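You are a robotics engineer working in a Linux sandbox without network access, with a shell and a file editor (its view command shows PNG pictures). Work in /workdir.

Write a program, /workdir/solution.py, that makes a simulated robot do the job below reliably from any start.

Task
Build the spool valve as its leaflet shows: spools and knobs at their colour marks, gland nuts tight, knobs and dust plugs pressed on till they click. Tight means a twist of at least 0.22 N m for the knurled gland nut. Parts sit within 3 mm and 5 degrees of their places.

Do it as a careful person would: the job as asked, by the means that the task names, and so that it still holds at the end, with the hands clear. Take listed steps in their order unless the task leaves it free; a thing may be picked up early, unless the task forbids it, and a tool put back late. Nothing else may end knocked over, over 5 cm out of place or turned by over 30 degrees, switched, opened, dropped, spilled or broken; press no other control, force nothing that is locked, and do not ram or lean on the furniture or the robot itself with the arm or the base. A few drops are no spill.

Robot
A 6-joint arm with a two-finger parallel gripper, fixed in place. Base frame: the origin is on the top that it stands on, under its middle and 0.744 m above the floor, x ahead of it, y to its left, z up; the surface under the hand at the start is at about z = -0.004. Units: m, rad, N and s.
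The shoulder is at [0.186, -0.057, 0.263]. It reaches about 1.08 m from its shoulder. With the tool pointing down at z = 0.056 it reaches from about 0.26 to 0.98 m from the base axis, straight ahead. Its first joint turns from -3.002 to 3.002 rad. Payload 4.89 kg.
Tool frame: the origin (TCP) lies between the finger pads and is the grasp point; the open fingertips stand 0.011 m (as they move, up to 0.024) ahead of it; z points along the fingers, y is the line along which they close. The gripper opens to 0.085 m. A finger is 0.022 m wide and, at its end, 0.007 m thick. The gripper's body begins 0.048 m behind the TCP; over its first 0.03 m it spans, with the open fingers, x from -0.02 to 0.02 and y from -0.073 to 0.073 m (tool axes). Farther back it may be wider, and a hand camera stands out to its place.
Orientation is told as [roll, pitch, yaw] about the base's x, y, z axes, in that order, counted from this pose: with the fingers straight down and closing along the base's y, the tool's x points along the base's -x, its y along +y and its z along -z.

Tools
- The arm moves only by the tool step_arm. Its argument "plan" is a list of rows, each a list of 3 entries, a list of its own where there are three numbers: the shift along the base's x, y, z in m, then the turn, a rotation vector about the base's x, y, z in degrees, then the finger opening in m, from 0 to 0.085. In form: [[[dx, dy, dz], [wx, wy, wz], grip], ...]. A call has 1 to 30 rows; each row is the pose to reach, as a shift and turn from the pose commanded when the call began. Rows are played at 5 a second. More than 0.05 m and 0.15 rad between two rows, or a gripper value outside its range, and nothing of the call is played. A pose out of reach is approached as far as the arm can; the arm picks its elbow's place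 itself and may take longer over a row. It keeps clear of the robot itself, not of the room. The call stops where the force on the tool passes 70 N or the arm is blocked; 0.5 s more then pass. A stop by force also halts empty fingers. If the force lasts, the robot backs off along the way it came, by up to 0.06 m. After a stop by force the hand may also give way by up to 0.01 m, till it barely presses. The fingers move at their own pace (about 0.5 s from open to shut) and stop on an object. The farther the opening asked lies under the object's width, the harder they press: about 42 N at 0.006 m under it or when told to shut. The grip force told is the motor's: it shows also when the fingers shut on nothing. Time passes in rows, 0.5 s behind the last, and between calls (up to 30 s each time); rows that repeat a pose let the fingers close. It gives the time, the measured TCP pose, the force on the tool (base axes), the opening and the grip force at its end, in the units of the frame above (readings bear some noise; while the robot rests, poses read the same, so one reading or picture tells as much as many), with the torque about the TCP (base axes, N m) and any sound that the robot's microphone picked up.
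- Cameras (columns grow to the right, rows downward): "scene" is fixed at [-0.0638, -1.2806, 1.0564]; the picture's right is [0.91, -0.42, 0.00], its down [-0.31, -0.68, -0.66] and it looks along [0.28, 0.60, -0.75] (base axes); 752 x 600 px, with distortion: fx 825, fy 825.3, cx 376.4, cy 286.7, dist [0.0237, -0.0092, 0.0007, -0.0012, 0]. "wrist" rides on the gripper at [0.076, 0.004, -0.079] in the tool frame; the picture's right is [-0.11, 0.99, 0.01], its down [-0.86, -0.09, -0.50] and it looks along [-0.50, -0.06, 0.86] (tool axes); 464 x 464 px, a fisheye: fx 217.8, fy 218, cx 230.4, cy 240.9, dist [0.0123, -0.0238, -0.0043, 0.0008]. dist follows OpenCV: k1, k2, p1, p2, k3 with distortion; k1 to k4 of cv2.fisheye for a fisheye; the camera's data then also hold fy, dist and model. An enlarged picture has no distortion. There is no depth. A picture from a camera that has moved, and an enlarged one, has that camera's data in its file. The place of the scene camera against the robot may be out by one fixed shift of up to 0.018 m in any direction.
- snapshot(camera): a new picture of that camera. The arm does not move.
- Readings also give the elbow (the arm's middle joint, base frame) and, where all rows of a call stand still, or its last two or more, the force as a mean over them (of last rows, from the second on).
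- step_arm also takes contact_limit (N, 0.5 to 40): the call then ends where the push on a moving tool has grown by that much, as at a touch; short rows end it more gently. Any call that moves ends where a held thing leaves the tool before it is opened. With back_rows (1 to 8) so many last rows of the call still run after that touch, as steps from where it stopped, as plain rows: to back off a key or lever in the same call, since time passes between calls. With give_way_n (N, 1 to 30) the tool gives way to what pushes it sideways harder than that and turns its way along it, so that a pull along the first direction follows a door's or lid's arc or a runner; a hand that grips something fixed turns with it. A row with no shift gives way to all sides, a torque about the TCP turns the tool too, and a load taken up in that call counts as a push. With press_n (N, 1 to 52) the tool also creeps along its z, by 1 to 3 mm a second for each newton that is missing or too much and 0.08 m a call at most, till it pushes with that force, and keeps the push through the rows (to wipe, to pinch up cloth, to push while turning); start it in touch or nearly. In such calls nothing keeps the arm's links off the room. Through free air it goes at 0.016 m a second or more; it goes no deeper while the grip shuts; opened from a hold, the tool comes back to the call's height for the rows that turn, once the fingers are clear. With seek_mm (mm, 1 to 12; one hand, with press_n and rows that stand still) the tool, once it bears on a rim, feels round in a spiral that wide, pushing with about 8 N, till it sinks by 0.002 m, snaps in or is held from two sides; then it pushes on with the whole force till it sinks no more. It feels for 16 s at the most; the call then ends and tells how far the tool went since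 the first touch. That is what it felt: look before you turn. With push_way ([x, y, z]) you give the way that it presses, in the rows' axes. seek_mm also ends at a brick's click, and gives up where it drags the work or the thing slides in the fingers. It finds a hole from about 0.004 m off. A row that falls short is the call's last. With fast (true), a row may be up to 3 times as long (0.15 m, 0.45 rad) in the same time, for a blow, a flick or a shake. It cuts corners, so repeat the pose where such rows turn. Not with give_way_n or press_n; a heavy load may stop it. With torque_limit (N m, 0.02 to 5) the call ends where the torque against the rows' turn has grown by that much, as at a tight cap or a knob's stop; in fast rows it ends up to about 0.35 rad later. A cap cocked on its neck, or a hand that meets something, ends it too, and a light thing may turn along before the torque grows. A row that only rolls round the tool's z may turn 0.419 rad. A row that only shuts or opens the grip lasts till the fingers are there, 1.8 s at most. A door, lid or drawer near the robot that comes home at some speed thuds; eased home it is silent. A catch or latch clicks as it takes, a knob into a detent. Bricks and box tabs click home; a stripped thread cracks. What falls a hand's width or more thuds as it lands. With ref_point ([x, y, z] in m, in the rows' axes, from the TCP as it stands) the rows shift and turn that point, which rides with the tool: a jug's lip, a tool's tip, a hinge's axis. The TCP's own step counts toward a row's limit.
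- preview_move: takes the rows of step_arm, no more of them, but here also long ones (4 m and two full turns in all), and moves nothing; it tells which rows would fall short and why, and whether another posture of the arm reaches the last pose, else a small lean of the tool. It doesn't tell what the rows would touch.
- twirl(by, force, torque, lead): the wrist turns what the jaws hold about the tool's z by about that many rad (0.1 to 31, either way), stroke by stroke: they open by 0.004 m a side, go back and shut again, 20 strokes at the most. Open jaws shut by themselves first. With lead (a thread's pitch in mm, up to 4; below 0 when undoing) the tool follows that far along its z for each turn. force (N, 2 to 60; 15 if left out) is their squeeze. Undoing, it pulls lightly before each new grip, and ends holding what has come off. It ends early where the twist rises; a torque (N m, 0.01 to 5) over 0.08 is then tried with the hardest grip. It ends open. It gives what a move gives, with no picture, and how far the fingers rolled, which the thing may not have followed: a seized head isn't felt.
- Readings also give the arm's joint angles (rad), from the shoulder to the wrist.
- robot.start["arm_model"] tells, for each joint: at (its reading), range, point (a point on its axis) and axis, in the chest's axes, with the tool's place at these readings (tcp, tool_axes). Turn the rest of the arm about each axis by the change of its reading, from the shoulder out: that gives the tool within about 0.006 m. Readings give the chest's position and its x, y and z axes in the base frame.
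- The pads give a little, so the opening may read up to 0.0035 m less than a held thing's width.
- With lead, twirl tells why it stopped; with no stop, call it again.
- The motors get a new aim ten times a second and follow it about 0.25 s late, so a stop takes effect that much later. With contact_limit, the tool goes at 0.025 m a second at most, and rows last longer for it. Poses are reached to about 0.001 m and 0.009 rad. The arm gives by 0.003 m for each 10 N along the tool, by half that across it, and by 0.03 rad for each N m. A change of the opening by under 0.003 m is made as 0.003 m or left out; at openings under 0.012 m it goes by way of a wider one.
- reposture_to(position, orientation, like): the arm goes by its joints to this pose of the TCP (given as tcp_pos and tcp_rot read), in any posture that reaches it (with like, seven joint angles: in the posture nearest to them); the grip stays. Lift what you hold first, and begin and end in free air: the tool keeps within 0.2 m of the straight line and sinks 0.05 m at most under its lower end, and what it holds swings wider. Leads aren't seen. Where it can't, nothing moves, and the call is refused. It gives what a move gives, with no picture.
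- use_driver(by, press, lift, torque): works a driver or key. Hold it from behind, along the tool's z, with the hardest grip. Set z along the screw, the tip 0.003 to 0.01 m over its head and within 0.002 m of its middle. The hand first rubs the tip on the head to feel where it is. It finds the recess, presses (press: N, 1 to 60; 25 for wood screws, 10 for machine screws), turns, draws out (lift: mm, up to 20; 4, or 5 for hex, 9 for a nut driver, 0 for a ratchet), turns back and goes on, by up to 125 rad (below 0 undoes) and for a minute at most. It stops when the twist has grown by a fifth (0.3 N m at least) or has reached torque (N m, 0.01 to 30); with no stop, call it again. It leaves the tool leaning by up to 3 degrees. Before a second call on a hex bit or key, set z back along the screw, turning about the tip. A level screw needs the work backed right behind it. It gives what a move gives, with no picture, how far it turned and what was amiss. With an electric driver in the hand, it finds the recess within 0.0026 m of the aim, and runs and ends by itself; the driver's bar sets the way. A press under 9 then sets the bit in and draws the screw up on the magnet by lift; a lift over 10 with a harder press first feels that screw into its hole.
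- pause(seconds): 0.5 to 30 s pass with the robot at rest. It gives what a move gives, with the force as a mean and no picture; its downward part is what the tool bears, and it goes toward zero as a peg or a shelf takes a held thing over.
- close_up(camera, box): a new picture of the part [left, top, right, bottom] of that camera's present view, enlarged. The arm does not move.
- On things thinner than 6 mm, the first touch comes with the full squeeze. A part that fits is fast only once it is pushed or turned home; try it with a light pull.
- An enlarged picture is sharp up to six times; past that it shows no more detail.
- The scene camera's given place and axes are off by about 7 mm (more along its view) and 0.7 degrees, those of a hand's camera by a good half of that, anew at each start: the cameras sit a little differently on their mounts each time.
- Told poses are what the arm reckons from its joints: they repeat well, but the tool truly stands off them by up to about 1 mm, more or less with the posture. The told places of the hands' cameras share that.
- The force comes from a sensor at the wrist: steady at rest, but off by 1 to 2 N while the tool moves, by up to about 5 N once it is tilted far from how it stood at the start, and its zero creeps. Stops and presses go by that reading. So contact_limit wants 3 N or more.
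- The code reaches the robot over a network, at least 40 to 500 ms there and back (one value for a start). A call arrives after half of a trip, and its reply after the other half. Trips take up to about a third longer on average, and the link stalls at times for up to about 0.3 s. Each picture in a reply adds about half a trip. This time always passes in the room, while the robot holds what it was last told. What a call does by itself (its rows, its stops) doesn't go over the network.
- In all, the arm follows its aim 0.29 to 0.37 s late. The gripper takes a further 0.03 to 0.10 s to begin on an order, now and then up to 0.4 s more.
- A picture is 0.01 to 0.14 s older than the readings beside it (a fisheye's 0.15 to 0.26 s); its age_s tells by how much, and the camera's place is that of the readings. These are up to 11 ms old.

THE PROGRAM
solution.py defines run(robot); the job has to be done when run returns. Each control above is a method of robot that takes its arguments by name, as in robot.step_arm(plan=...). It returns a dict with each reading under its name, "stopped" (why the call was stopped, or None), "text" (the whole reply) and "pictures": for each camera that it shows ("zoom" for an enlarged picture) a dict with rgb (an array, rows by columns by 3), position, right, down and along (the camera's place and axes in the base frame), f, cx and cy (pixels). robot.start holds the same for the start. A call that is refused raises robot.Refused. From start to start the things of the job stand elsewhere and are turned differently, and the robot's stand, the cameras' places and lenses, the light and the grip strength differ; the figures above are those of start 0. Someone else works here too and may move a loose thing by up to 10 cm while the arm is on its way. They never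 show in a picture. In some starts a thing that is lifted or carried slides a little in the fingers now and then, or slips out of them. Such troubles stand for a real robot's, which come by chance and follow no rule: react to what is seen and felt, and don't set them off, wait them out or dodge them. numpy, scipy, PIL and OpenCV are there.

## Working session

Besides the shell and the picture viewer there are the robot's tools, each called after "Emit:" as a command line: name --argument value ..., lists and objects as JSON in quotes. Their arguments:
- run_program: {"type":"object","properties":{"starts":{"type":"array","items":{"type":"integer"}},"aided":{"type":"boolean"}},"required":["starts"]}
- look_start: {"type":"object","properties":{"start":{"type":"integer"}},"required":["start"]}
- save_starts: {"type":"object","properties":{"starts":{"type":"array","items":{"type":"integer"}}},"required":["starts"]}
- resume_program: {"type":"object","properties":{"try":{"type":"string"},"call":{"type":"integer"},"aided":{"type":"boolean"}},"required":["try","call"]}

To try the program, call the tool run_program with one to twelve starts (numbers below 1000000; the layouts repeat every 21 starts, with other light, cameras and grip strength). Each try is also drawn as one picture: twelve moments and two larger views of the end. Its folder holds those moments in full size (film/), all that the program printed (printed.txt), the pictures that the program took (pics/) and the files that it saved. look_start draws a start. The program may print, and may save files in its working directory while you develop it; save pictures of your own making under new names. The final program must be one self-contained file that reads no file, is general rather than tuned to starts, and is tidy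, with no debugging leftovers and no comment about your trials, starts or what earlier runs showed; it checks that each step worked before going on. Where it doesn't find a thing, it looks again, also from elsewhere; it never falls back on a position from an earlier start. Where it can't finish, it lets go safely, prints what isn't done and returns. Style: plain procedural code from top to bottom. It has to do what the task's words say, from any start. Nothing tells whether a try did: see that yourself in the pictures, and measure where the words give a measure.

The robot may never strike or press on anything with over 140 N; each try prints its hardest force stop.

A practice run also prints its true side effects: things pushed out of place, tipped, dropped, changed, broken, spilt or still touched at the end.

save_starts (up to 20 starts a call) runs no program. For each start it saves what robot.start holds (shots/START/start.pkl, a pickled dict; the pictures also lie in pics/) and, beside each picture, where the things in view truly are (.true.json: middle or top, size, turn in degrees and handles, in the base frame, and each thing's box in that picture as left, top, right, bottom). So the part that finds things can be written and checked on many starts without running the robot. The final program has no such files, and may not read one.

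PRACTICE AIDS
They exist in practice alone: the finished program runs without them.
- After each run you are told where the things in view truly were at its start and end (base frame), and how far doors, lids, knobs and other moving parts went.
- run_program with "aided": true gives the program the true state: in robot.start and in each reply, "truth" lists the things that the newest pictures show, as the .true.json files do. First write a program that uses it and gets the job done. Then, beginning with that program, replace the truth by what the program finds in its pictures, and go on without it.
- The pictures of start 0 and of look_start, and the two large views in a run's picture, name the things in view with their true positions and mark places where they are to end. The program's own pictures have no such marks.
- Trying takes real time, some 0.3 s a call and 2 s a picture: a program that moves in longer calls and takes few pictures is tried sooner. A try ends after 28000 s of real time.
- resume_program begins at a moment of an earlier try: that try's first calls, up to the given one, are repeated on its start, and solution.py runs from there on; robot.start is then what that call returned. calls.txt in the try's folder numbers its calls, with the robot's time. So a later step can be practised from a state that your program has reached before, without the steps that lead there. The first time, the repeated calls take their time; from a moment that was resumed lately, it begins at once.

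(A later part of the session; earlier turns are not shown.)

```bash
cd /workdir && cat src/60_find.py
```

```text
# ---------------------------------------------------------------- recognising the parts

def blanked(view, things):
    """A view in which the places of the given things count as unseen."""
    usable = view["usable"].copy()
    for thing in things:
        rim = cv2.convexHull(np.int32(np.clip(project(view, skin(thing)), -5000, 5000)))
        cv2.polylines(cv2.fillConvexPoly(usable, rim, 0), [rim], True, 0, 3)
    return dict(view, usable=usable, edges=view["edges"] * usable[..., None])


def faces(views, point):
    """Of many wide views, those that look steeply down at a point."""
    return [view for view in views if len(views) < 3 or apart(point, view["eye"]) < view["eye"][2] - point[2]]


def scan(views, model, spots, screens=()):
    """How well a part's outline lies on edges, with its middle at each of the spots; 1 is usual."""
    found, length = np.zeros(len(spots)), np.zeros(len(spots))
    tiles = np.unique(np.floor(spots[:, :2] / (0.1 if lies(model) else 0.05)) @ [1, 1000], return_inverse=True)[1]
    for tile in np.split(np.argsort(tiles), np.cumsum(np.bincount(tiles))[:-1]):
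        centre = spots[tile].mean(0)
        for view in faces(views, centre):
            on_edges, in_view = match(view, dict(model, middle=centre), spots[tile] - centre, screens)
            found[tile] += on_edges
            length[tile] += in_view
    return found / (length + 0.06) / USUAL_SCORE[model["kind"]]


def paint_of(job, views, part):
    """A part's colour as seen: that of its upper surface, or of the band if it is a spool."""
    points = skin(part)
    along = (points - foot_of(part)) @ part["axis"]
    points += 0.3 * (foot_of(part) + np.outer(along, part["axis"]) - points)
    if part["kind"] == "spool":
        points = points[np.abs(along / part["scale"] - BAND_HEIGHT) < 0.004]
    else:
        points = points[points[:, 2] > points[:, 2].max() - 0.003]
    colours, screens = [np.zeros((1, 3))], [box for box in job["boxes"][:1] if not inside(box, part["middle"])]
    for view in faces(views, part["middle"]):
        pixels, seen = project(view, points), in_sight(points, view["eye"], screens)
        colours.append(sample(view["shades"], pixels)[seen & (sample(view["usable"], pixels) > 0)])
    return np.median(np.concatenate(colours), 0) / job["white"]


def looks_right(job, views, part):
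    """Whether the colour seen at a part's place suits its kind."""
    paint = paint_of(job, views, part)
    hue, saturation = tint(paint)
    middle, spread, least, most = PAINTS[part["colour"] or part["kind"]]
    if part["kind"] == "spool":
        least = 0.12
    if lies(part) and part["kind"] in ("sleeve", "bush"):
        middle, spread, least, most = middle + spread, 2 * spread, least / 2, 1.0
    return paint.max() > 12 and hue_gap(hue, middle) <= spread and least <= saturation <= most


def rest_axes(kind, slopes=(0,)):
    """The ways a part may point: upright, upside down, or lying at one of the slopes."""
    angles = np.linspace(0, 2 * np.pi, 72 if kind == "spool" else 24, endpoint=False)
    axes = [UP] + [-UP] * (kind != "spool")
    axes += [np.cos(slope) * level(angle) + np.sin(slope) * UP for slope in slopes for angle in angles]
    return [axis for axis in axes if kind not in SYMMETRIC or axis @ [1e-6, 1e-3, 1] > 0]


def rack_screen(job, part):
    """What hides the foot of a spool that stands in its rack."""
    if part["kind"] != "spool" or lies(part):
        return []
    return [new_box(at_height(part["middle"], job["table"]), np.eye(3), [2, 2, RACK_HEIGHT * job["scale"]])]


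def rested(job, part, axis, floor):
    """A part turned to an axis and resting at the height of a floor."""
    part = dict(part, axis=axis, floor=floor)
    height = floor + depth_under(part) + RACK_FLOOR * job["scale"] * len(rack_screen(job, part))
    return dict(part, middle=at_height(part["middle"], height))


def missing(job):
    """Kind and colour of each part that is neither fitted nor known to lie about."""
    wanted = [(seat["kind"], seat["colour"]) for seat in job["seats"]]
    for part in job["loose"] + job["fitted"]:
        if (part["kind"], part["colour"]) in wanted:
            wanted.remove((part["kind"], part["colour"]))
    return wanted


def changed(views, points):
    """For each point, the share of the wide views on it in which it looks other than at first."""
    other, seen = 1e-6, 1e-6
    for view in views:
        pixels = project(view, points)
        weight = sample(view["usable"], pixels) * (unit(view["eye"] - points)[..., 2] > 0.7)
        other += weight * sample(view["changed"], pixels)
        seen += weight
    return other / seen


def candidates(job, views, grid, fallen):
    """Missing parts that the views seem to show over a grid of places, each with its score."""
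    found, active = [], np.maximum(changed(views, grid + 0.012 * UP), changed(views, grid + 0.05 * UP)) > 0.3
    for kind in (kind for kind in ORDER if kind in dict(missing(job)) and active.any()):
        models = [rested(job, new_part(kind, job["scale"], grid[0, 0]), axis, grid[0, 0, 2])
                  for axis in (rest_axes(kind) if fallen else [UP])]
        scores = np.zeros((len(models), *active.shape), np.float32)
        scores[:, active] = [scan(views, model, grid[active] + model["middle"] - grid[0, 0], rack_screen(job, model))
                             for model in models]
        best, which = scores.max(0), scores.argmax(0)
        peaks = np.argwhere((best == maximum_filter(best, 9)) & (best > 0.3))
        for cell in sorted(map(tuple, peaks), key=lambda cell: -best[cell])[:120]:
            model = models[which[cell]]
            for colour in sorted({colour for name, colour in missing(job) if name == kind}):
                part = dict(model, middle=at_height(grid[cell], model["middle"][2]), colour=colour)
                if looks_right(job, views, part):
                    found.append(dict(part, score=best[cell] * min(1, changed(views, skin(part)).mean() + 0.2)))
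    return found


def coarse(view, point, size):
    """A close view made smaller, so that a pixel has a size at a point and edges are found from farther off."""
    by = max(1, round(size * view["f"] / np.linalg.norm(point - view["eye"])))
    return prepare({**view, "rgb": cv2.resize(view["rgb"], None, fx=1 / by, fy=1 / by, interpolation=cv2.INTER_AREA),
                    "usable": cv2.resize(view["usable"], None, fx=1 / by, fy=1 / by),
                    "f": view["f"] / by, "centre": (view["centre"] + 0.5) / by - 0.5})


def best_places(views, models, shifts, screens=(), size=0.0006):
    """Each model at the shift that suits some close views best; the best model comes first."""
    views, placed = [coarse(view, models[0]["middle"], size) for view in views], []
    for model in models:
        found, length = np.sum([match(view, model, shifts, screens, 0.002) for view in views], 0)
        scores = found / (length + 0.03)
        placed.append(dict(model, middle=model["middle"] + shifts[scores.argmax()], score=scores.max()))
    return sorted(placed, key=lambda part: -part["score"])


def lattice(first, second, reach, step=0.001):
    """Shifts in two directions."""
    steps = np.arange(-reach, reach + step / 2, step)
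    return np.array(list(itertools.product(steps, steps))) @ [first, second]


def locate(job, part):
    """A loose part's exact place from a close view; None if it is not there as it was thought to be."""
    view = close_view(job, part["middle"], part["length"] / 2 + 0.032)
    screens, flat = job["boxes"][:1] + rack_screen(job, part), np.eye(3)[:2]
    axes = [turn(UP * 0.05 * k) @ part["axis"] for k in range(-3, 4)] if lies(part) else [part["axis"]]
    axes += [-part["axis"]] * (part["kind"] in ("nut", *PRESSED) and "inspected" not in part)
    seen = best_places([view], [dict(part, axis=axis) for axis in axes], lattice(*flat, 0.012), screens)[0]
    seen = refine([view], seen, flat, [UP] * lies(part), screens)
    dbg("LOCATE", seen, "moved", (seen["middle"] - part["middle"]) * 1000, tint(paint_of(job, [view], seen)))
    fits = seen["fit"] > 0.65 * part.get("inspected", 1) and seen["axis"] @ part["axis"] > 0
    return seen if fits and looks_right(job, [view], seen) else None


def sees(job, pose, part):
    """Whether neither the body nor the rack hides a part from the wrist camera at a pose."""
    points = skin(part)
    points = points[points[:, 2] > points[:, 2].max() - 0.012][::3]
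    return in_sight(points, pose[0] + pose[1] @ job["mount"][0], job["boxes"][:1] + job["rack"]).mean() > 0.9


def inspect(job, lead):
    """Looks at a doubtful find from several sides; gives the part as it rests there, or None."""
    views, points = [], surroundings(job)
    spot = at_height(lead["middle"], lead["floor"] + max(0.1, lead["length"] + 0.05))
    poses = [raised(job, (spot, tool_axes(job["front"] + swing)), 0, points) for swing in np.arange(-4, 5) * 0.7]
    poses = [pose for pose in poses if reaches(job, pose)]
    poses = sorted([pose for pose in poses if sees(job, pose, lead)] or poses, key=lambda pose: posture(job, pose)[0])
    for pose in poses[::1 + (len(poses) > 5)]:
        travel(job, *pose, grip=0, rest=4)
        views.append(close_view(job, lead["middle"], lead["length"] / 2 + 0.035))
    if not views:
        return None
    others = [thing for thing in job["loose"] + job["fitted"] if apart(thing["middle"], lead["middle"]) < 0.05]
    screens = job["boxes"][:1] + (rack_screen(job, lead) or job["rack"])
    models = [rested(job, lead, axis, lead["floor"]) for axis in rest_axes(lead["kind"], (-0.6, -0.3, 0, 0.3, 0.6))]
    models = best_places(views, models, lattice(*np.eye(3)[:2], 0.018, 0.0012), screens, 0.0012)
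    plain = [model for model in models if not 0.1 < abs(model["axis"][2]) < 0.9]
    fits = [refine(views, model, np.eye(3), axes_round(model["axis"]).T[:2], screens + others)
            for model in models[:8] + plain[:6]]
    part = max(fits, key=lambda part: part["fit"])
    dbg("INSPECT", lead, "->", part, looks_right(job, views, part), len(views), [p["fit"] for p in fits])
    if not lies(part):
        part["axis"] = UP * (1 if part["kind"] in SYMMETRIC else np.sign(part["axis"][2]))
    return dict(part, inspected=part["fit"]) if part["fit"] > 0.52 and looks_right(job, views, part) else None


# ---------------------------------------------------------------- searching the bench

def overlaps(part, other):
    """Whether the axis of one part runs through the other."""
    for first, second in ((part, other), (other, part)):
        local = (np.linspace(foot_of(first), top_of(first), 9) - second["middle"]) @ axes_round(second["axis"])
        beyond = np.maximum(np.hypot(*local.T[:2]) - second["radius"], np.abs(local[:, 2]) - second["length"] / 2)
        if beyond[1:-1].min() < 0.001:
            return True
    return False


def is_new(job, part):
    known = any(overlaps(part, other) for other in job["loose"] + job["fitted"])
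    return not known and (part["kind"], part["colour"]) in missing(job)


def doubts(job, part):
    """How often a part of this kind was thought to be at this place, but was not."""
    return sum(overlaps(part, other) for other in job["doubted"] if other["kind"] == part["kind"])


def try_leads(job, leads, least, sure=np.inf):
    """Adds the finds that hold true to the loose parts, the likeliest first; doubtful ones are inspected."""
    wrong = []
    for lead in sorted(leads, key=lambda lead: -lead["score"]):
        if len(wrong) < 5 and lead["score"] > least and is_new(job, lead) and not any(overlaps(lead, w) for w in wrong):
            part = lead if lead["score"] > sure else inspect(job, lead)
            if part and is_new(job, part):
                job["loose"].append(part)
                dbg("FOUND", part)
            else:
                wrong.append(lead)
    job["doubted"] += wrong


def list_parts(job, views, grid):
    """Looks for the missing parts: first upright on the bench, then fallen, faint, on the body or on the rack."""
    leads = candidates(job, [blanked(view, job["boxes"][:1]) for view in views], grid, False)
    try_leads(job, [lead for lead in leads if not doubts(job, lead)], 0.8 if job["backdrop"] else 0.5, 0.8)
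    place_rack(job)
    views = [blanked(view, job["loose"] + [part for part in job["fitted"] if part["kind"] not in SUNK]) for view in views]
    leads = candidates(job, [blanked(view, job["boxes"][:1]) for view in views], grid, True)
    for box in job["boxes"][:1] + job["rack"]:
        leads = [lead for lead in leads if rack_screen(job, lead) or not inside(box, lead["middle"])]
        leads += candidates(job, views, new_grid(box["middle"] + UP * box["half"][2], box["axes"], box["half"]), True)
    try_leads(job, [dict(lead, score=lead["score"] - 0.05 * doubts(job, lead)) for lead in leads], 0.25)
    place_rack(job)
    tidy_clutter(job)


def stereo_points(job, first, second):
    """Points that stand above the bench, from two wide views taken side by side."""
    base = second["eye"] - first["eye"]
    left, right = (straighten(job, view["picture"], unit(base), 170) for view in (first, second))
    span = left["f"] * np.linalg.norm(base)
    least, count = int(span / (left["eye"][2] - job["table"] + 0.03)), 128
    pair = []
    for view in (left, right):
        dimmed = np.log(np.float32(view["rgb"]) + 25)
        detail = np.uint8(np.clip(128 + 150 * (dimmed - cv2.GaussianBlur(dimmed, (0, 0), 6)), 0, 255))
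        pair.append(cv2.copyMakeBorder(detail, 0, 0, least + count, 0, cv2.BORDER_CONSTANT))
    matcher = cv2.StereoSGBM_create(least, count, 5, P1=600, P2=2400, disp12MaxDiff=1, uniquenessRatio=15,
                                    speckleWindowSize=60, speckleRange=1)
    shifts = matcher.compute(*pair)[:, least + count:] / 16
    edges = prepare(left)["edges"]
    strength = np.linalg.norm(edges, axis=2)
    rows, columns = np.nonzero((shifts > least) & (strength > 0.7) & (edges[..., 0] > -0.9 * strength))
    pixels, shifts = np.stack([columns, rows], 1), shifts[rows, columns]
    points = left["eye"] + rays_of(left, pixels) * (span / shifts)[:, None]
    seen = (columns > shifts) & (right["usable"][rows, np.maximum(columns - shifts, 0).astype(int)] > 0)
    return points[seen & (points[:, 2] > job["table"] + 0.018)]


def tidy_clutter(job):
    """Takes the points that belong to known things out of the clutter."""
    for thing in job["loose"] + job["boxes"]:
        distances = cKDTree(skin(thing)[:, :2]).query(job["clutter"][:, :2])[0]
        job["clutter"] = job["clutter"][distances > max(0.012, thing.get("radius", 0.025))]


def map_clutter(job, views):
    """Points on the other things on the bench; each is seen by two pairs of views."""
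    pairs = [(a, b) for a, b in itertools.combinations(views, 2) if 0.05 < apart(a["eye"], b["eye"]) < 0.21]
    cells = [np.unique(np.round(stereo_points(job, *pair) / 0.004), axis=0) for pair in pairs]
    cells, counts = np.unique(np.concatenate(cells), axis=0, return_counts=True)
    job["clutter"] = cells[counts > 1] * 0.004


def place_leaflet(job):
    """Puts the whole leaflet among the obstacles; the clutter holds only its lower part."""
    foot = at_height(job["origin"], job["table"])
    along, back, up = ((job["clutter"] - foot) @ job["axes"]).T
    on_it = (back > 0.15) & (up > 0.04) & (np.abs(along) < 0.3)
    if on_it.sum() > 100:
        a, b, c = least_squares(lambda x: (x[0] * along + x[1] * up + x[2] - back)[on_it], [0, 0.5, 0.2],
                                loss="cauchy", f_scale=0.004).x
        along, up = np.mgrid[along[on_it].min() - 0.02:along[on_it].max() + 0.03:0.01, 0:0.3:0.01].reshape(2, -1)
        job["leaflet"] = foot + np.stack([along, a * along + b * up + c, up], 1) @ job["axes"].T


def place_rack(job):
    """Puts the rack among the obstacles, under the three spools that stand in it."""
    spools = np.array([part["middle"] for part in job["loose"] if rack_screen(job, part)])
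    if len(spools) == 3:
        first, last = max(itertools.combinations(spools, 2), key=lambda pair: apart(*pair))
        if apart(first, last) < 0.13:
            job["rack"] = [new_box(at_height(spools.mean(0), job["table"]), turn(UP * bearing(last - first)),
                                   [0.75 * apart(first, last), 0.02, RACK_HEIGHT * job["scale"]])]


def new_grid(centre, axes, half):
    u, v = np.meshgrid(np.arange(-half[0], half[0], 0.002), np.arange(-half[1], half[1], 0.002))
    return centre + np.dstack([u, v]) @ axes[:, :2].T


def lookout(job, along, back):
    """A pose with the camera high over a place; far behind the body the hand turns away from the leaflet."""
    place = at_height(on_body(job, along, back, 0), job["table"] + 0.27)
    return raised(job, camera_over(job, place, job["front"] + np.pi * (back > 0.1)), 0, surroundings(job))


def compared(job, view):
    """Adds to a wide view where it differs from the one that the first survey took from the same place."""
    view["changed"] = np.ones(view["usable"].shape, np.float32)
    for before in (before for before in job["backdrop"] if np.linalg.norm(before["eye"] - view["eye"]) < 0.005):
        pixels = project(before, on_plane(view, np.indices(view["usable"].shape).T, job["table"]))
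        old, new = (np.log(shades + 25.0) for shades in (sample(before["shades"], pixels), view["shades"]))
        new -= np.median((new - old)[view["usable"] > 0], 0)
        gap = np.maximum(new - cv2.dilate(old, None), cv2.erode(old, None) - new).max(2)
        view["changed"] = cv2.blur(np.float32((gap > 0.1) | (sample(before["usable"], pixels) == 0)), (9, 9))
    return view


def wide_views(job, poses):
    views = []
    for pose in poses:
        travel(job, *pose, grip=0, rest=4)
        views.append(compared(job, dict(wide_view(job), tool=pose)))
    return views


def survey(job, widen=0.0):
    """Looks over the whole bench and lists the loose parts and the clutter anew."""
    row = np.arange(-0.32 - widen, 0.41 + widen, 0.08)
    poses = [lookout(job, u, -0.11 - widen) for u in row] + [lookout(job, u, 0.085 + widen / 2) for u in row[::-1]]
    views = wide_views(job, [view["tool"] for view in job["backdrop"] if not widen] or poses)
    job["loose"] = []
    map_clutter(job, views)
    place_leaflet(job)
    list_parts(job, views, new_grid(on_body(job, 0.04, -0.04 - widen, -BODY_HEIGHT), job["axes"], np.add((0.54, 0.3), widen)))
    job["places"] += [part["middle"][:2] for part in job["loose"]]
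    for view in views * (not job["backdrop"]):
        usable = blanked(view, job["loose"])["usable"] * (not missing(job))
        job["backdrop"].append(dict(view, shades=np.uint8(view["shades"]), usable=usable, rgb=None, edges=None, changed=None, picture=None))


def look_round(job, point):
    """Looks again at the bench near a point, where something has moved or fallen."""
    aside = [abs((view["eye"] - point) @ job["axes"][:, 0]) for view in job["backdrop"]]
    views = wide_views(job, [job["backdrop"][k]["tool"] for k in sorted(np.argsort(aside)[:8])])
    job["loose"] = [part for part in job["loose"] if apart(part["middle"], point) > 0.15]
    centre = on_body(job, (point - job["origin"]) @ job["axes"][:, 0], -0.04, -BODY_HEIGHT)
    list_parts(job, views, new_grid(centre, job["axes"], (0.3, 0.3)))
    dbg("TRUTH", [(t["name"], t["centre"], t["tilt"]) for t in _TRUTH if t["tilt"] > 5], "missing", missing(job))
```

```bash
cd /workdir && cat src/70_pick.py
```

```text
# ---------------------------------------------------------------- planning a hold

def in_tool(part, pose):
    position, axes = pose
    return dict(part, middle=(part["middle"] - position) @ axes, axis=part["axis"] @ axes)


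def in_base(part, pose):
    position, axes = pose
    return dict(part, middle=position + axes @ part["middle"], axis=axes @ part["axis"])


def near(points, place, reach):
    return points[np.linalg.norm(points[:, :2] - place[:2], axis=1) < reach]


def finger_depth(axes, gap):
    """How far the fingers' lowest corner lies under the TCP."""
    return -axes[2, 2] * tip_reach(gap) + 0.011 * abs(axes[2, 0])


def grasp_pose(part, axes, height, past, aside=0.0):
    """The tool's pose with the pads on a part at a height over its foot, clear of what it rests on."""
    position = foot_of(part) + height * part["axis"] - axes @ [aside, 0, tip_reach(part["width"]) - past]
    lowest = part["middle"][2] - depth_under(part) + 0.002 + finger_depth(axes, part["width"])
    return at_height(position, max(position[2], lowest)), axes


def side_holds(job, part, tilt):
    """The holds on a part's side at one tilt of the hand: their merit, the pose and the part in tool axes."""
    headings = bearing(part["axis"]) + np.array([0, np.pi]) if lies(part) else job["front"] + np.arange(36) * np.pi / 18
    ends = (1, -1) if lies(part) and part["kind"] in SYMMETRIC else (1,)
    holds = np.array(HOLDS[part["kind"]][:3 if lies(part) else 1]) * part["scale"] / 1000
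    for (rank, (height, past, low, high)), end in itertools.product(enumerate(holds), ends):
        turned = dict(part, axis=end * part["axis"], width=2 * radius_at(part, height))
        for heading, aside in itertools.product(headings, (0, 0.007, -0.007)):
            pose = grasp_pose(turned, tool_axes(heading, tilt), height, past, aside)
            held = in_tool(turned, pose)
            x, _, z = (foot_of(held) + np.outer(np.arange(low, high, 0.0005), held["axis"])).T
            bite = 0.0005 * np.sum((np.abs(x) < 0.0105) & (z < tip_reach(held["width"])))
            if bite > 0.003:
                yield 300 * min(bite - 0.008, 0) - 120 * abs(aside) - rank, pose, held


def end_holds(part, tilt):
    """The same for holds on the two ends of a lying part, which serve to move it."""
    if abs(part["axis"][2]) < 0.25 and part["length"] < 0.06:
        part = dict(part, width=part["length"])
        for side, aside in itertools.product((1, -1), (0, 0.005, -0.005)):
            axes = tool_axes(bearing(part["axis"]) + side * np.pi / 2, tilt)
            pose = grasp_pose(part, axes, part["length"] / 2, 0.007, aside)
            yield -1 - 120 * abs(aside), pose, in_tool(part, pose)


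def room_for(job, pose, opening, points):
    """The least room on the way down to a pose; less than none if it is out of reach."""
    position, axes = pose
    if not reaches(job, pose) or not reaches(job, (position + 0.12 * UP, axes)):
        return -1.0
    room = clearance(job, pose, opening, points)
    return min(room, clearance(job, (position + 0.03 * UP, axes), opening, points)) if room > 0 else room


def grasps(job, part, but):
    """For each way in which a part can sit in the fingers the best grasp; the best of them comes first."""
    known, clutter = (near(points, part["middle"], 0.5) for points in (surroundings(job, but, False), job["clutter"]))
    ways, distinct = [], {}
    for tilt in np.radians([0, 10, -10, 20, -20, 30, -30, 40, -40, 50, 58]):
        holds = [*side_holds(job, part, tilt), *end_holds(part, tilt)]
        for (merit, pose, held), spare in itertools.product(holds, (0.016, 0.007)):
            opening = held["width"] + spare
            room = room_for(job, pose, opening, known)
            if room > 0.0005:
                failures = sum(apart(pose[0], position) < 0.015 and np.trace(pose[1].T @ axes) > 2.85
                               for position, axes in job["failed"])
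                merit += (600 * min(room, 0.006) + 100 * min(room, 0.015) + 60 * spare - 5 * abs(tilt) - 4 * failures
                          + 300 * np.clip(clearance(job, pose, opening, clutter), -0.002, 0.012)
                          - 0.4 * abs(wrapped(bearing(pose[1][:, 0]) - job["front"])))
                ways.append({"merit": merit, "part": part, "pose": pose, "opening": opening, "held": held})
        if part["axis"][2] > 0.99 and any(way["merit"] > 7.5 - 5 * abs(tilt) for way in ways):
            break
    for way in sorted(ways, key=lambda way: -way["merit"]):
        distinct.setdefault(tuple(np.round([*way["held"]["axis"] * 10, *way["held"]["middle"] * 200])), way)
    return list(distinct.values())


def by_ends(held):
    return abs(held["axis"][1]) > 0.7


def setting_pose(held, heading, foot, slope=np.pi / 2):
    """The tool's pose that puts a held part's foot at a point, its axis rising by slope."""
    lean = np.arctan2(held["axis"][0], -held["axis"][2])
    tilt = min((wrapped(lean + side * (np.pi / 2 - slope)) for side in (-1, 1)), key=abs)
    axes = tool_axes(heading, 0 if by_ends(held) else tilt)
    return foot - axes @ foot_of(held), axes


def release_pose(held, heading, seat):
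    """The tool's lowest pose over a seat: the part is home, or the fingers are just over the mouth."""
    position, axes = setting_pose(held, heading, seat["home"])
    lowest = seat["mouth"][2] + 0.0015 + finger_depth(axes, held["width"])
    return at_height(position, max(position[2], lowest)), axes


def seat_heading(job, held, seat, leeway=0.0):
    """The heading with which a held part is best brought to its seat; None if it cannot go in like that."""
    steepest = leeway + (0.85 if held["kind"] == "spool" else 0.4)
    if -held["axis"][2] < np.cos(steepest) or foot_of(in_base(held, release_pose(held, 0, seat)))[2] > seat["inside"][2]:
        return None
    points, ways = near(surroundings(job), seat["home"], 0.5), []
    points = points[np.linalg.norm(points[:, :2] - seat["home"][:2], axis=1) > 0.022]
    for swing in np.radians(np.arange(-180, 180, 15)):
        pose, opening = release_pose(held, job["front"] + swing, seat), held["width"] + 0.01
        room = clearance(job, pose, opening, points[points[:, 2] > seat["mouth"][2] + 0.002])
        if reaches(job, pose) and room > 0.002 and clearance(job, pose, opening, points) > 0.0005:
            ways.append((min(room, 0.008) - 0.002 * abs(swing), job["front"] + swing))
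    return max(ways)[1] if ways else None


def direct_way(job, ways, seat):
    """The best of some grasps from which a part can go straight to its seat; or None."""
    return next((way for way in ways if seat_heading(job, way["held"], seat) is not None), None)


def free_places(job, points):
    """A few places with much room, on the bench between where the parts stood and the robot's foot."""
    places = at_height(job["origin"], job["table"]) + lattice(*job["axes"].T[:2], 0.42, 0.02)
    places = places[Delaunay([*job["places"], (0, 0)]).find_simplex(places[:, :2]) >= 0]
    tall = points[points[:, 2] > job["table"] + 0.04]
    merits = (np.minimum(cKDTree(points[:, :2]).query(places[:, :2])[0], 0.07)
              + np.minimum(cKDTree(tall[:, :2]).query(places[:, :2])[0], 0.15) / 3
              - 0.1 * np.abs(np.linalg.norm((places - job["shoulder"])[:, :2], axis=1) - 0.52))
    chosen = []
    for place in places[np.argsort(-merits)]:
        if len(chosen) < 5 and all(apart(place, other) > 0.07 for other in chosen):
            chosen.append(place)
    return chosen


def resting_pose(job, held, heading, place, slope):
    """The tool's pose that sets a held part down on the bench, its axis rising by slope."""
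    position, axes = setting_pose(held, heading, place, slope)
    part = in_base(held, (position, axes))
    position = position + at_height(place, job["table"] + depth_under(part)) - part["middle"]
    return at_height(position, max(position[2], job["table"] + 0.001 + finger_depth(axes, held["width"]))), axes


def staged_way(job, ways, slopes):
    """The best of some grasps from which a part can be set down at a free place, at the first slope that will do."""
    if not ways:
        return None
    points = surroundings(job, ways[0]["part"])
    for slope, place in itertools.product(slopes, free_places(job, points)):
        close, plans = near(points, place, 0.5), []
        for way, heading in itertools.product(ways, np.radians(np.arange(0, 360, 20))):
            pose = resting_pose(job, way["held"], heading, place, slope)
            tilt = np.arccos(np.clip(-pose[1][2, 2], -1, 1))
            if tilt > 1.05 or (slope and by_ends(way["held"])):
                continue
            room, staged = room_for(job, pose, way["opening"], close), in_base(way["held"], pose)
            fall = staged["middle"][2] - depth_under(staged) - job["table"]
            if room > 0.004:
                plans.append(dict(way, merit=way["merit"] + 200 * min(room, 0.015) - 700 * fall - 5 * tilt,
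                                  stage=(heading, place, slope), staged=dict(staged, middle=staged["middle"] - UP * fall)))
        for plan in sorted(plans, key=lambda plan: -plan["merit"])[:18]:
            if slope or any(-way["held"]["axis"][2] > 0.75 and way["merit"] > 2
                            for way in grasps(job, plan["staged"], plan["part"])):
                return plan
    return None


def best_way(job, parts, seat):
    """A grasp that takes one of the parts to its seat, or else stands it up, or else moves it or its neighbour."""
    options = [grasps(job, part, part) for part in parts]
    plans = [direct_way(job, ways, seat) for ways in options]
    if not any(plans):
        upright = [np.pi / 2] * (seat["kind"] != "spool")
        plans = [staged_way(job, ways, upright + [0, -np.pi / 2]) for ways in options]
    if not any(plans):
        others = [other for other in job["loose"] if 0 < apart(other["middle"], parts[0]["middle"]) < 0.09]
        plans = [staged_way(job, grasps(job, other, other), [np.pi / 2, 0]) for other in others if other["kind"] != "spool"]
    return max(filter(None, plans), key=lambda plan: plan["merit"], default=None)


# ---------------------------------------------------------------- taking a part

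def hover_over(job, way, axes):
    part = way["part"]
    top = max(job["table"] + 0.06, part["middle"][2] + depth_under(part) + 0.012)
    return at_height(way["pose"][0], top + finger_depth(axes, way["opening"]))


def approach(job, way):
    """Looks at a part from above its grasp and brings the two up to date; tells whether it was seen there."""
    part, (position, axes) = way["part"], way["pose"]
    upright, points = tool_axes(bearing(axes[:, 0])), surroundings(job, part)
    spot = at_height(part["middle"], hover_over(job, way, upright)[2])
    poses = [raised(job, (spot - back * upright[:, 0], upright), way["opening"], points, 0.008 if back else 0.001)
             for back in (0, 0.025, 0.05, 0.075, 0.1)[2 * lies(part):]]
    poses = [pose for pose in poses if reaches(job, pose) and sees(job, pose, part)] or poses
    travel(job, *poses[0], grip=way["opening"], rest=4)
    seen = locate(job, part)
    if seen:
        swing = turn(UP * wrapped(bearing(seen["axis"]) - bearing(part["axis"])) * lies(part))
        way["pose"] = (seen["middle"] + swing @ (position - part["middle"]), swing @ axes)
        part.update(seen)
    return bool(seen)


def holding(job):
    return bool(job["held"]) and abs(job["now"]["finger_gap"] - job["held"]["width"]) < 0.003


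def let_go(job, lift):
    set_grip(job, max(job["held"]["width"], job["now"]["finger_gap"]) + 0.009)
    job["held"] = None
    rise(job, lift)


def take(job, way):
    """Lowers the open fingers round a part and grips it; tells whether it is held."""
    position, axes = way["pose"]
    hover = hover_over(job, way, axes)
    if np.linalg.norm(hover - job["aim"][0]) < 0.004 and np.trace(axes.T @ job["aim"][1]) > 2.99:
        move(job, hover - 0.004 * UP, axes, rest=1)
    elif travel(job, hover, axes, rest=4):
        return False
    touched = feel_down(job, position[2], 5, 0.005)
    if np.linalg.norm(tool_pose(job)[0] - position) > (0.0025 if touched else 0.005):
        rise(job, hover[2] - job["aim"][0][2])
        return False
    set_grip(job, 0)
    job["held"] = held = in_tool(in_base(way["held"], way["pose"]), tool_pose(job))
    if not holding(job):
        let_go(job, hover[2] - job["aim"][0][2])
        return False
    job["loose"] = [other for other in job["loose"] if other is not way["part"]]
    dbg("HELD", job["held"])
    held.update(middle=held["middle"] * [1, 0, 1], axis=unit(held["axis"] * ([0, 1, 0] if by_ends(held) else [1, 0, 1])))
    return True


def check_hold(job):
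    """Sees how the part now sits between the fingers; tells whether it is still there."""
    if not holding(job):
        return False
    part = in_base(job["held"], tool_pose(job))
    view = close_view(job, part["middle"], part["length"] / 2 + 0.026)
    part, (x, y, z) = in_base(job["held"], view["tool"]), view["tool"][1].T
    same = refine([view], part, [x, y])
    models = [dict(part, axis=turn(y * angle) @ part["axis"]) for angle in np.arange(-10, 11) * 0.03]
    slid = [refine([view], model, [x, y, z], [y]) for model in [same, *best_places([view], models, lattice(x, z, 0.012))[:6]]]
    merits = [seen["fit"] - 0.04 - 15 * np.linalg.norm(seen["middle"] - part["middle"])
              - 0.5 * np.linalg.norm(seen["axis"] - part["axis"]) for seen in slid]
    best = slid[np.argmax(merits)]
    a, b, c = (in_tool(p, view["tool"]) for p in (same, slid[0], best))
    dbg("HOLD", part["kind"], *[((p["middle"] - job["held"]["middle"]) * 1000).round(2) for p in (a, b, c)], "lean",
        np.degrees([np.cross(a["axis"], p["axis"])[1] for p in (b, c)]).round(1), "fit", a["fit"], b["fit"], c["fit"])
    best = best if max(merits) > same["fit"] else same
    if best["fit"] > 0.4:
        job["held"] = in_tool(best, view["tool"])
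    return True


def set_down(job, heading, place, slope):
    """Puts the held part on the bench; tells whether it was still there to put."""
    position, axes = resting_pose(job, job["held"], heading, place, slope)
    if travel(job, position + 0.02 * UP, axes, rest=4) or not check_hold(job):
        return False
    position, axes = resting_pose(job, job["held"], heading, place, slope)
    move(job, position + 0.012 * UP, axes)
    feel_down(job, position[2] - 0.0005, 4, 0.002)
    part = in_base(job["held"], (position, axes))
    job["loose"].append(dict(part, middle=at_height(part["middle"], job["table"] + depth_under(part)), floor=job["table"]))
    dbg("SET", job["loose"][-1])
    let_go(job, 0.05)
    return True
```

```bash
cd /workdir && cat src/80_fit.py src/90_run.py; cat dev/wrap.py dev/drop.py
```

```text
# ---------------------------------------------------------------- fitting a part

def list_seats(job):
    """All places that take a part, in the leaflet's order."""
    for kind in ORDER:
        for hole, colour in zip(job["ports" if kind == "plug" else "necks"], job["colours"]):
            entry, inside_at, home = (top_of(hole) + UP * depth * job["scale"] / 1000 for depth in DEPTHS[kind])
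            name = f"{kind} in port {'PT'[job['colours'].index(colour)]}" if kind == "plug" else f"{kind} at {colour}"
            job["seats"].append({"kind": kind, "colour": colour if kind in ("spool", "knob") else None, "name": name,
                                 "mouth": top_of(hole), "entry": entry, "inside": inside_at, "home": home,
                                 "surveys": 0, "done": False})


def part_at(job, seat):
    part = new_part(seat["kind"], job["scale"], seat["home"], colour=seat["colour"])
    return dict(part, middle=top_of(part))


def height_over_home(job, seat):
    """Looks at a seat; tells how far its part stands over home, or None if none is seen there."""
    part, bore = part_at(job, seat), new_part("bore", job["scale"], seat["mouth"] - UP * NECK_RISE * job["scale"])
    screens = [other for other in job["fitted"] if apart(other["middle"], seat["home"]) < 0.01]
    screens.append(job["boxes"][0] if seat["kind"] == "plug" else dict(bore, middle=foot_of(bore)))
    lifts = np.arange(-0.002, seat["entry"][2] - seat["home"][2] + 0.003, 0.001)
    if seat["kind"] == "sleeve":
        lifts = lifts[np.abs(top_of(part)[2] + lifts - seat["mouth"][2]) > 0.005]
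    models = [dict(part, middle=part["middle"] + UP * lift) for lift in lifts]
    for swing in (0, 0.6):
        pose = (seat["mouth"] + 0.065 * UP, tool_axes(job["front"] + swing))
        travel(job, *raised(job, pose, 0.05, np.concatenate([surroundings(job), skin(part)])), grip=0.05, rest=4)
        view = close_view(job, at_height(part["middle"], max(top_of(part)[2] - 0.01, seat["mouth"][2])), 0.042)
        seen = best_places([view], models, np.zeros((1, 3)), screens)[0]
        seen = refine([view], seen, [UP, job["axes"][:, 0]], (), screens)
        dbg("SEATED", seat["name"], ((seen["middle"] - part["middle"]) @ job["axes"] * 1000).round(2), seen["fit"], seen["score"],
            tint(paint_of(job, [view], seen)), looks_right(job, [view], seen))
        if seen["fit"] > 0.55 and looks_right(job, [view], seen):
            return seen["middle"][2] - part["middle"][2]
    return None


def foot_height(job):
    return foot_of(in_base(job["held"], tool_pose(job)))[2]


def insert(job, seat):
    """Lowers the held part into or onto its seat, with small shifts if it catches; tells whether it went in."""
    heading = seat_heading(job, job["held"], seat, 0.2)
    if heading is None or travel(job, *setting_pose(job["held"], heading, seat["entry"] + 0.012 * UP), rest=4):
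        return False
    nudges = [np.zeros(3)] * 2 + [reach * level(2.4 * k) for k, reach in enumerate(np.linspace(0.0007, 0.002, 10))]
    for nudge in nudges:
        if not check_hold(job):
            return False
        move(job, *setting_pose(job["held"], heading, seat["entry"] + nudge + 0.004 * UP), rest=1)
        lowest = release_pose(job["held"], heading, seat)[0][2]
        feel_down(job, lowest, 9, 0.002 if seat["kind"] in PRESSED else 0.003)
        dbg("INSERT", seat["name"], "foot over inside/home", (foot_height(job) - seat["inside"][2]) * 1000, (foot_height(job) - seat["home"][2]) * 1000,
            "off", ((foot_of(in_base(job["held"], tool_pose(job))) - seat["home"]) @ job["axes"] * 1000)[:2].round(2), job["now"]["ft_force"])
        if not holding(job) or foot_height(job) < seat["inside"][2]:
            return holding(job)
        move(job, *setting_pose(job["held"], heading, seat["entry"] + 0.012 * UP), rest=4)
    return False


def clicked(job):
    return any("snap" in sound or "click" in sound for sound in job["heard"])


def push_down(job, seat, height, force):
    """Presses with the fingertips on a part that stands at a height over home; tells the height felt at the end."""
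    gap = {"bush": 0.014, "seal": 0.014, "nut": 0.018}.get(seat["kind"], 0.0)
    end = top_of(part_at(job, seat)) + UP * tip_reach(gap)
    end[2] = max(end[2], seat["mouth"][2] + tip_reach(gap))
    move(job, at_height(end, max(job["aim"][0][2], end[2] + height + 0.008)), tool_axes(job["front"]))
    set_grip(job, gap)
    feel_down(job, end[2] - 0.002, 5)
    if force > 40:
        play(job, [job["aim"]] * 15, press_n=force)
    else:
        feel_down(job, end[2] - 0.003 - force * 0.00035, force, 0.001)
    felt = tool_pose(job)[0][2] - end[2]
    rise(job, 0.025)
    rise(job, 0.01 + seat["entry"][2] - seat["home"][2])
    return felt


def tighten(job, seat, height):
    """Screws a nut down from a height over home; tells whether the twist asked for was reached."""
    nut = part_at(job, seat)
    nut.update(middle=nut["middle"] + UP * height, width=2 * nut["radius"])
    pose = grasp_pose(nut, tool_axes(job["front"]), *np.array(HOLDS["nut"][0][:2]) * job["scale"] / 1000)
    move(job, at_height(pose[0], job["aim"][0][2]), pose[1], grip=nut["width"] + 0.009)
    feel_down(job, pose[0][2], 8, 0.005)
    for _ in range(2):
        reply = take_reply(job, job["robot"].twirl(by=31, force=15, torque=NUT_TORQUE, lead=NUT_PITCH))
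        if reply["stopped"]:
            break
    job["aim"], job["grip"] = tool_pose(job), min(reply["finger_gap"], 0.085)
    rise(job, 0.045)
    return "torque asked" in (reply["stopped"] or "")


def height_by_touch(job, seat):
    """For a part that is not seen on its seat: its height over home as felt; None if it is found elsewhere or gone."""
    wanted = missing(job).count((seat["kind"], seat["colour"]))
    look_round(job, seat["home"])
    if missing(job).count((seat["kind"], seat["colour"])) < wanted:
        return None
    height = seat["entry"][2] - seat["home"][2]
    travel(job, top_of(part_at(job, seat)) + UP * (height + 0.04), tool_axes(job["front"]))
    height = push_down(job, seat, height, 8)
    return height if height > -0.003 else None


def bring_home(job, seat, fast):
    """Checks a part on its seat, and presses or turns it till it is home and fast; tells whether it is there."""
    for force in (38, 52, 52, None):
        height = height_over_home(job, seat)
        if height is None:
            height = height_by_touch(job, seat)
        if height is None or (fast and height < 0.0025):
            return height is not None
        dbg("HELP", seat["name"], height, fast)
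        if force is None:
            raise Trouble(f"the {seat['name']} does not go home")
        if seat["kind"] == "nut" and height < 0.009:
            fast = tighten(job, seat, height)
        else:
            push_down(job, seat, height, force if seat["kind"] in PRESSED else force / 2)
            fast = fast or (seat["kind"] in PRESSED and clicked(job))


def deliver(job, seat):
    """Takes the held part to its seat and fits it; tells whether that is done."""
    job["heard"], loose_fit = [], seat["kind"] not in ("nut", *PRESSED)
    if insert(job, seat):
        height = foot_height(job) - seat["home"][2]
        if seat["kind"] in PRESSED and not clicked(job):
            feel_down(job, job["aim"][0][2] - height - 0.011, 26, 0.001)
        let_go(job, 0.04)
        return bring_home(job, seat, tighten(job, seat, height) if seat["kind"] == "nut" else loose_fit or clicked(job))
    if holding(job):
        put_aside(job)
        return False
    point = note_loss(job)
    if apart(point, seat["home"]) < 0.04 and height_over_home(job, seat) is not None:
        return bring_home(job, seat, loose_fit)
    look_round(job, point)
    return False


def note_loss(job):
    """Waits for a part that has slipped out to come to rest; tells about where it fell."""
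    dbg("TROUBLE", job["now"]["stopped"], job["now"]["finger_gap"], job["heard"])
    point = in_base(job["held"], tool_pose(job))["middle"]
    job["held"] = None
    set_grip(job, job["now"]["finger_gap"] + 0.015)
    take_reply(job, job["robot"].pause(seconds=3))
    return point


def put_aside(job):
    """Sets down a held part that does not go in, so that it is looked at and taken anew."""
    dbg("TROUBLE put aside", job["held"])
    way = {"merit": 0, "part": None, "held": job["held"], "opening": job["held"]["width"] + 0.009}
    plan = staged_way(job, [way], [np.pi / 2] * (job["held"]["kind"] != "spool") + [0, np.pi / 2])
    if not plan:
        raise Trouble(f"there is no room to set the {job['held']['kind']} down")
    if set_down(job, *plan["stage"]):
        job["doubted"].append(job["loose"][-1])
        look_round(job, plan["staged"]["middle"])
    elif not holding(job):
        look_round(job, note_loss(job))


def fetch(job, seat):
    """Takes a part for a seat, or makes one step towards that: a search, or setting it down better."""
    parts = [part for part in job["loose"] if (part["kind"], part["colour"]) == (seat["kind"], seat["colour"])]
    way = best_way(job, parts, seat) if parts else None
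    if not way:
        if seat["surveys"] == 3:
            raise Trouble(f"the {seat['name']} " + ("cannot be taken from where it lies" if parts else "was not found"))
        dbg("TROUBLE no way", parts)
        job["doubted"] += parts
        survey(job, 0.08 * seat["surveys"])
        seat["surveys"] += 1
        return
    dbg("TAKE", seat["name"], way["part"], way["merit"], np.degrees([wrapped(bearing(way["pose"][1][:, 0]) - job["front"]),
        np.arcsin(way["pose"][1][2, 0])]).round(), way["opening"], way["held"]["middle"], way.get("stage"))
    if not approach(job, way):
        job["doubted"].append(way["part"])
        look_round(job, way["part"]["middle"])
    elif room_for(job, way["pose"], way["opening"], surroundings(job, way["part"], False)) < 0.0002:
        dbg("REPLAN")
        job["failed"].append(way["pose"])
    elif not take(job, way):
        dbg("TROUBLE take", job["now"]["finger_gap"])
        job["failed"].append(way["pose"])
        job["doubted"].append(way["part"])
        look_round(job, way["part"]["middle"])
    elif "stage" in way and not set_down(job, *way["stage"]) and not holding(job):
        look_round(job, note_loss(job))


def fit_part(job, seat):
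    """Fetches and fits one part, starting over after each mishap."""
    for _ in range(20):
        if not job["held"]:
            fetch(job, seat)
        if job["held"] and deliver(job, seat):
            job["fitted"].append(part_at(job, seat))
            seat["done"] = True
            return
    raise Trouble(f"the {seat['name']} could not be fitted")


# ---------------------------------------------------------------- the job

def new_job(robot):
    job = {"robot": robot, "now": robot.start, "lens": robot.start["pictures"]["wrist"], "grip": 0.085, "held": None,
           "error": np.zeros(6), "table": 0.0, "clutter": np.zeros((0, 3)), "leaflet": np.zeros((0, 3))}
    job.update({name: [] for name in ("heard", "loose", "fitted", "doubted", "failed", "boxes", "rack", "necks", "ports",
                                      "seats", "places", "backdrop", "unreached")})
    job["aim"] = position, axes = tool_pose(job)
    wrist = as_view(job["lens"])
    job["mount"] = ((wrist["eye"] - position) @ axes, axes.T @ wrist["axes"])
    job["shoulder"] = np.add(robot.start["chest position"], robot.start["arm_model"]["point"][0])
    column = [job["shoulder"] + 0.08 * level(k / 3) + z * UP for k in range(19) for z in np.arange(-0.2, 0.1, 0.02)]
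    job["own"] = np.concatenate([skin(new_box(np.zeros(3), np.eye(3), BASE_BLOCK)), column])
    job["own"] = job["own"][job["own"][:, 2] > -0.01]
    return job


def withdraw(job):
    """Lowers anything that is still held onto a free place, lets go and lifts the hand clear."""
    if holding(job):
        place = free_places(job, surroundings(job))[0]
        travel(job, place + 0.13 * UP, tool_axes(bearing(job["shoulder"] - place)))
        feel_down(job, job["table"] + 0.026, 4)
        let_go(job, 0.05)
    rise(job, max(0.02, job["table"] + 0.25 - job["aim"][0][2]))


def run(robot):
    job = new_job(robot)
    _JOB.append(job)
    try:
        measure_body(job)
        dbg("CAL", job["error"], job["origin"], job["scale"], job["table"])
        measure_seats(job)
        list_seats(job)
        survey(job)
        for seat in job["seats"]:
            fit_part(job, seat)
        print("The valve is built.")
    except (Trouble, robot.Refused) as trouble:
        undone = [seat["name"] for seat in job["seats"] if not seat["done"]]
        print(f"Stopped, because {trouble}. Not done: {', '.join(undone) or 'the whole valve'}.")
    withdraw(job)


# ======== practice wrapper ========
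import pickle as _pk, time as _tm, traceback as _tb, os as _os, sys as _sys
_LOG=open('log.txt','w')
_N=[0]
def _fmt(x):
    if isinstance(x,np.ndarray): return str(np.round(x.astype(float),4).tolist())
    if isinstance(x,(float,np.floating)): return '%.4g'%x
    if isinstance(x,dict) and 'kind' in x: return '<%s %s %s ax%s %s>'%(x['kind'],x['colour'] or '',_fmt(x['middle']),np.round(x['axis'],3).tolist(),' '.join('%s=%s'%(k,_fmt(x[k])) for k in ('fit','score','hue','sat','paint') if k in x))
    if isinstance(x,(list,tuple)): return '['+', '.join(map(_fmt,x))+']'
    return str(x)
def dbg(*a):
    print('#%d'%_N[0],*map(_fmt,a),file=_LOG,flush=True)
class _Proxy:
    def __init__(s,robot): s._r=robot; s.Refused=robot.Refused; s.start=robot.start; s._rec=[s._strip(robot.start)]
    def _strip(s,r): return {k:({c:{a:b for a,b in p.items() if a!='rgb'} for c,p in v.items()} if k=='pictures' else v) for k,v in r.items()}
    def __getattr__(s,name):
        def f(**kw):
            t=_tm.time(); r=getattr(s._r,name)(**kw); _N[0]+=1
            s._rec.append(dict(s._strip(r),_call=name,_kw=kw))
            st=[x.name for x in _tb.extract_stack()[:-1]]; st=[x for x in st[st.index('run')+2:] if x not in('play','close_picture')]
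            if 'tcp_pos' in r:
                skip=('clock','tcp_','ft_force','wrist_t','finger_gap','grasp_f','joint','elbow','chest','mean force')
                ex=[l.replace("the force on the tool changed by as much as was asked; the commanded pose now lies on the row's line, as far along as the tool got",'CONTACT') for l in r['text'].split('\n') if not l.startswith(skip)]
                print('  %d'%_N[0],'/'.join(st[-3:]),{k:(len(v) if k=='plan' else v) for k,v in kw.items()},'t',r['clock'],r['tcp_pos'],r['tcp_rot'],'F',r.get('mean force',r['ft_force']),'Tz',r['wrist_torque'][2],'g',r['finger_gap'],r['grasp_force'],ex or '',file=_LOG,flush=True)
            else: print('  %d'%_N[0],'/'.join(st[-3:]),name,file=_LOG,flush=True)
            if 'truth' in r: _TRUTH[:]=r['truth']
            return r
        return f
_TRUTH=[];_JOB=[]
_run=run
_fit_part=fit_part
def fit_part(job,seat):
    k=next(i for i,x in enumerate(job['seats']) if x is seat)
    _pk.dump(({a:b for a,b in job.items() if a not in('robot','backdrop')},k),open('state_%d.pkl'%_N[0],'wb')); dbg('STEP',k,seat['name'])
    return _fit_part(job,seat)
def resumed(robot,path):
    job,k=_pk.load(open(path,'rb')); job['robot']=robot; job['now']=robot.start; _JOB.append(job); _N[0]=int(path.split('_')[-1][:-4])
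    return job,k
def run(robot):
    p=_Proxy(robot); t=_tm.time(); c=_tm.process_time()
    try: _run(p)
    except BaseException:
        dbg(_tb.format_exc()); raise
    finally:
        dbg('real',_tm.time()-t,'cpu',_tm.process_time()-c); _pk.dump(p._rec,open('rec.pkl','wb'))
        if _JOB: _pk.dump({k:v for k,v in _JOB[0].items() if k not in('robot','backdrop')},open('job.pkl','wb'))


# ======== practice harness: lets parts fall on purpose ========
_DROP={'rng':None,'todo':False}
_play=play
def play(job,poses,grip=None,**o):
    if _DROP['todo'] and job['held'] and not o and len(poses)>8:
        _DROP['todo']=False; rng=_DROP['rng']
        k=int(rng.integers(2,min(len(poses)-3,12)))
        position,axes=job['aim']
        plan=[[(p-position).tolist(),np.degrees(turn_between(axes,a)).tolist(),0 if i<k else job['held']['width']+0.012] for i,(p,a) in enumerate(poses[:k+3])]
        take_reply(job,job['robot'].step_arm(plan=plan)); job['aim']=tool_pose(job)
        _play(job,[job['aim']]*3,0)
        dbg('DROP',job['held']['kind'],k,job['now']['finger_gap'])
        return 'harness'
    return _play(job,poses,grip,**o)
_fit0=fit_part
def fit_part(job,seat):
    if _DROP['rng'] is None: _DROP['rng']=np.random.default_rng(int(job['lens']['rgb'].sum()))
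    if any(not s['done'] and 'tried' in s and apart(s['home'],seat['home'])<0.01 for s in job['seats']): return
    seat['tried']=1
    _DROP['todo']=_DROP['rng'].random()<_P[seat['kind']]
    try: _fit0(job,seat)
    except Trouble as t:
        print('FAILED',t); dbg('FAILED',t); withdraw(job)
        if (seat['kind'],seat['colour']) in missing(job): job['fitted'].append(dict(part_at(job,seat),middle=np.array([5,5,0.])))
_P=dict(sleeve=.7,spool=.7,bush=.4,seal=.4,nut=.6,knob=.7,plug=.7)
```

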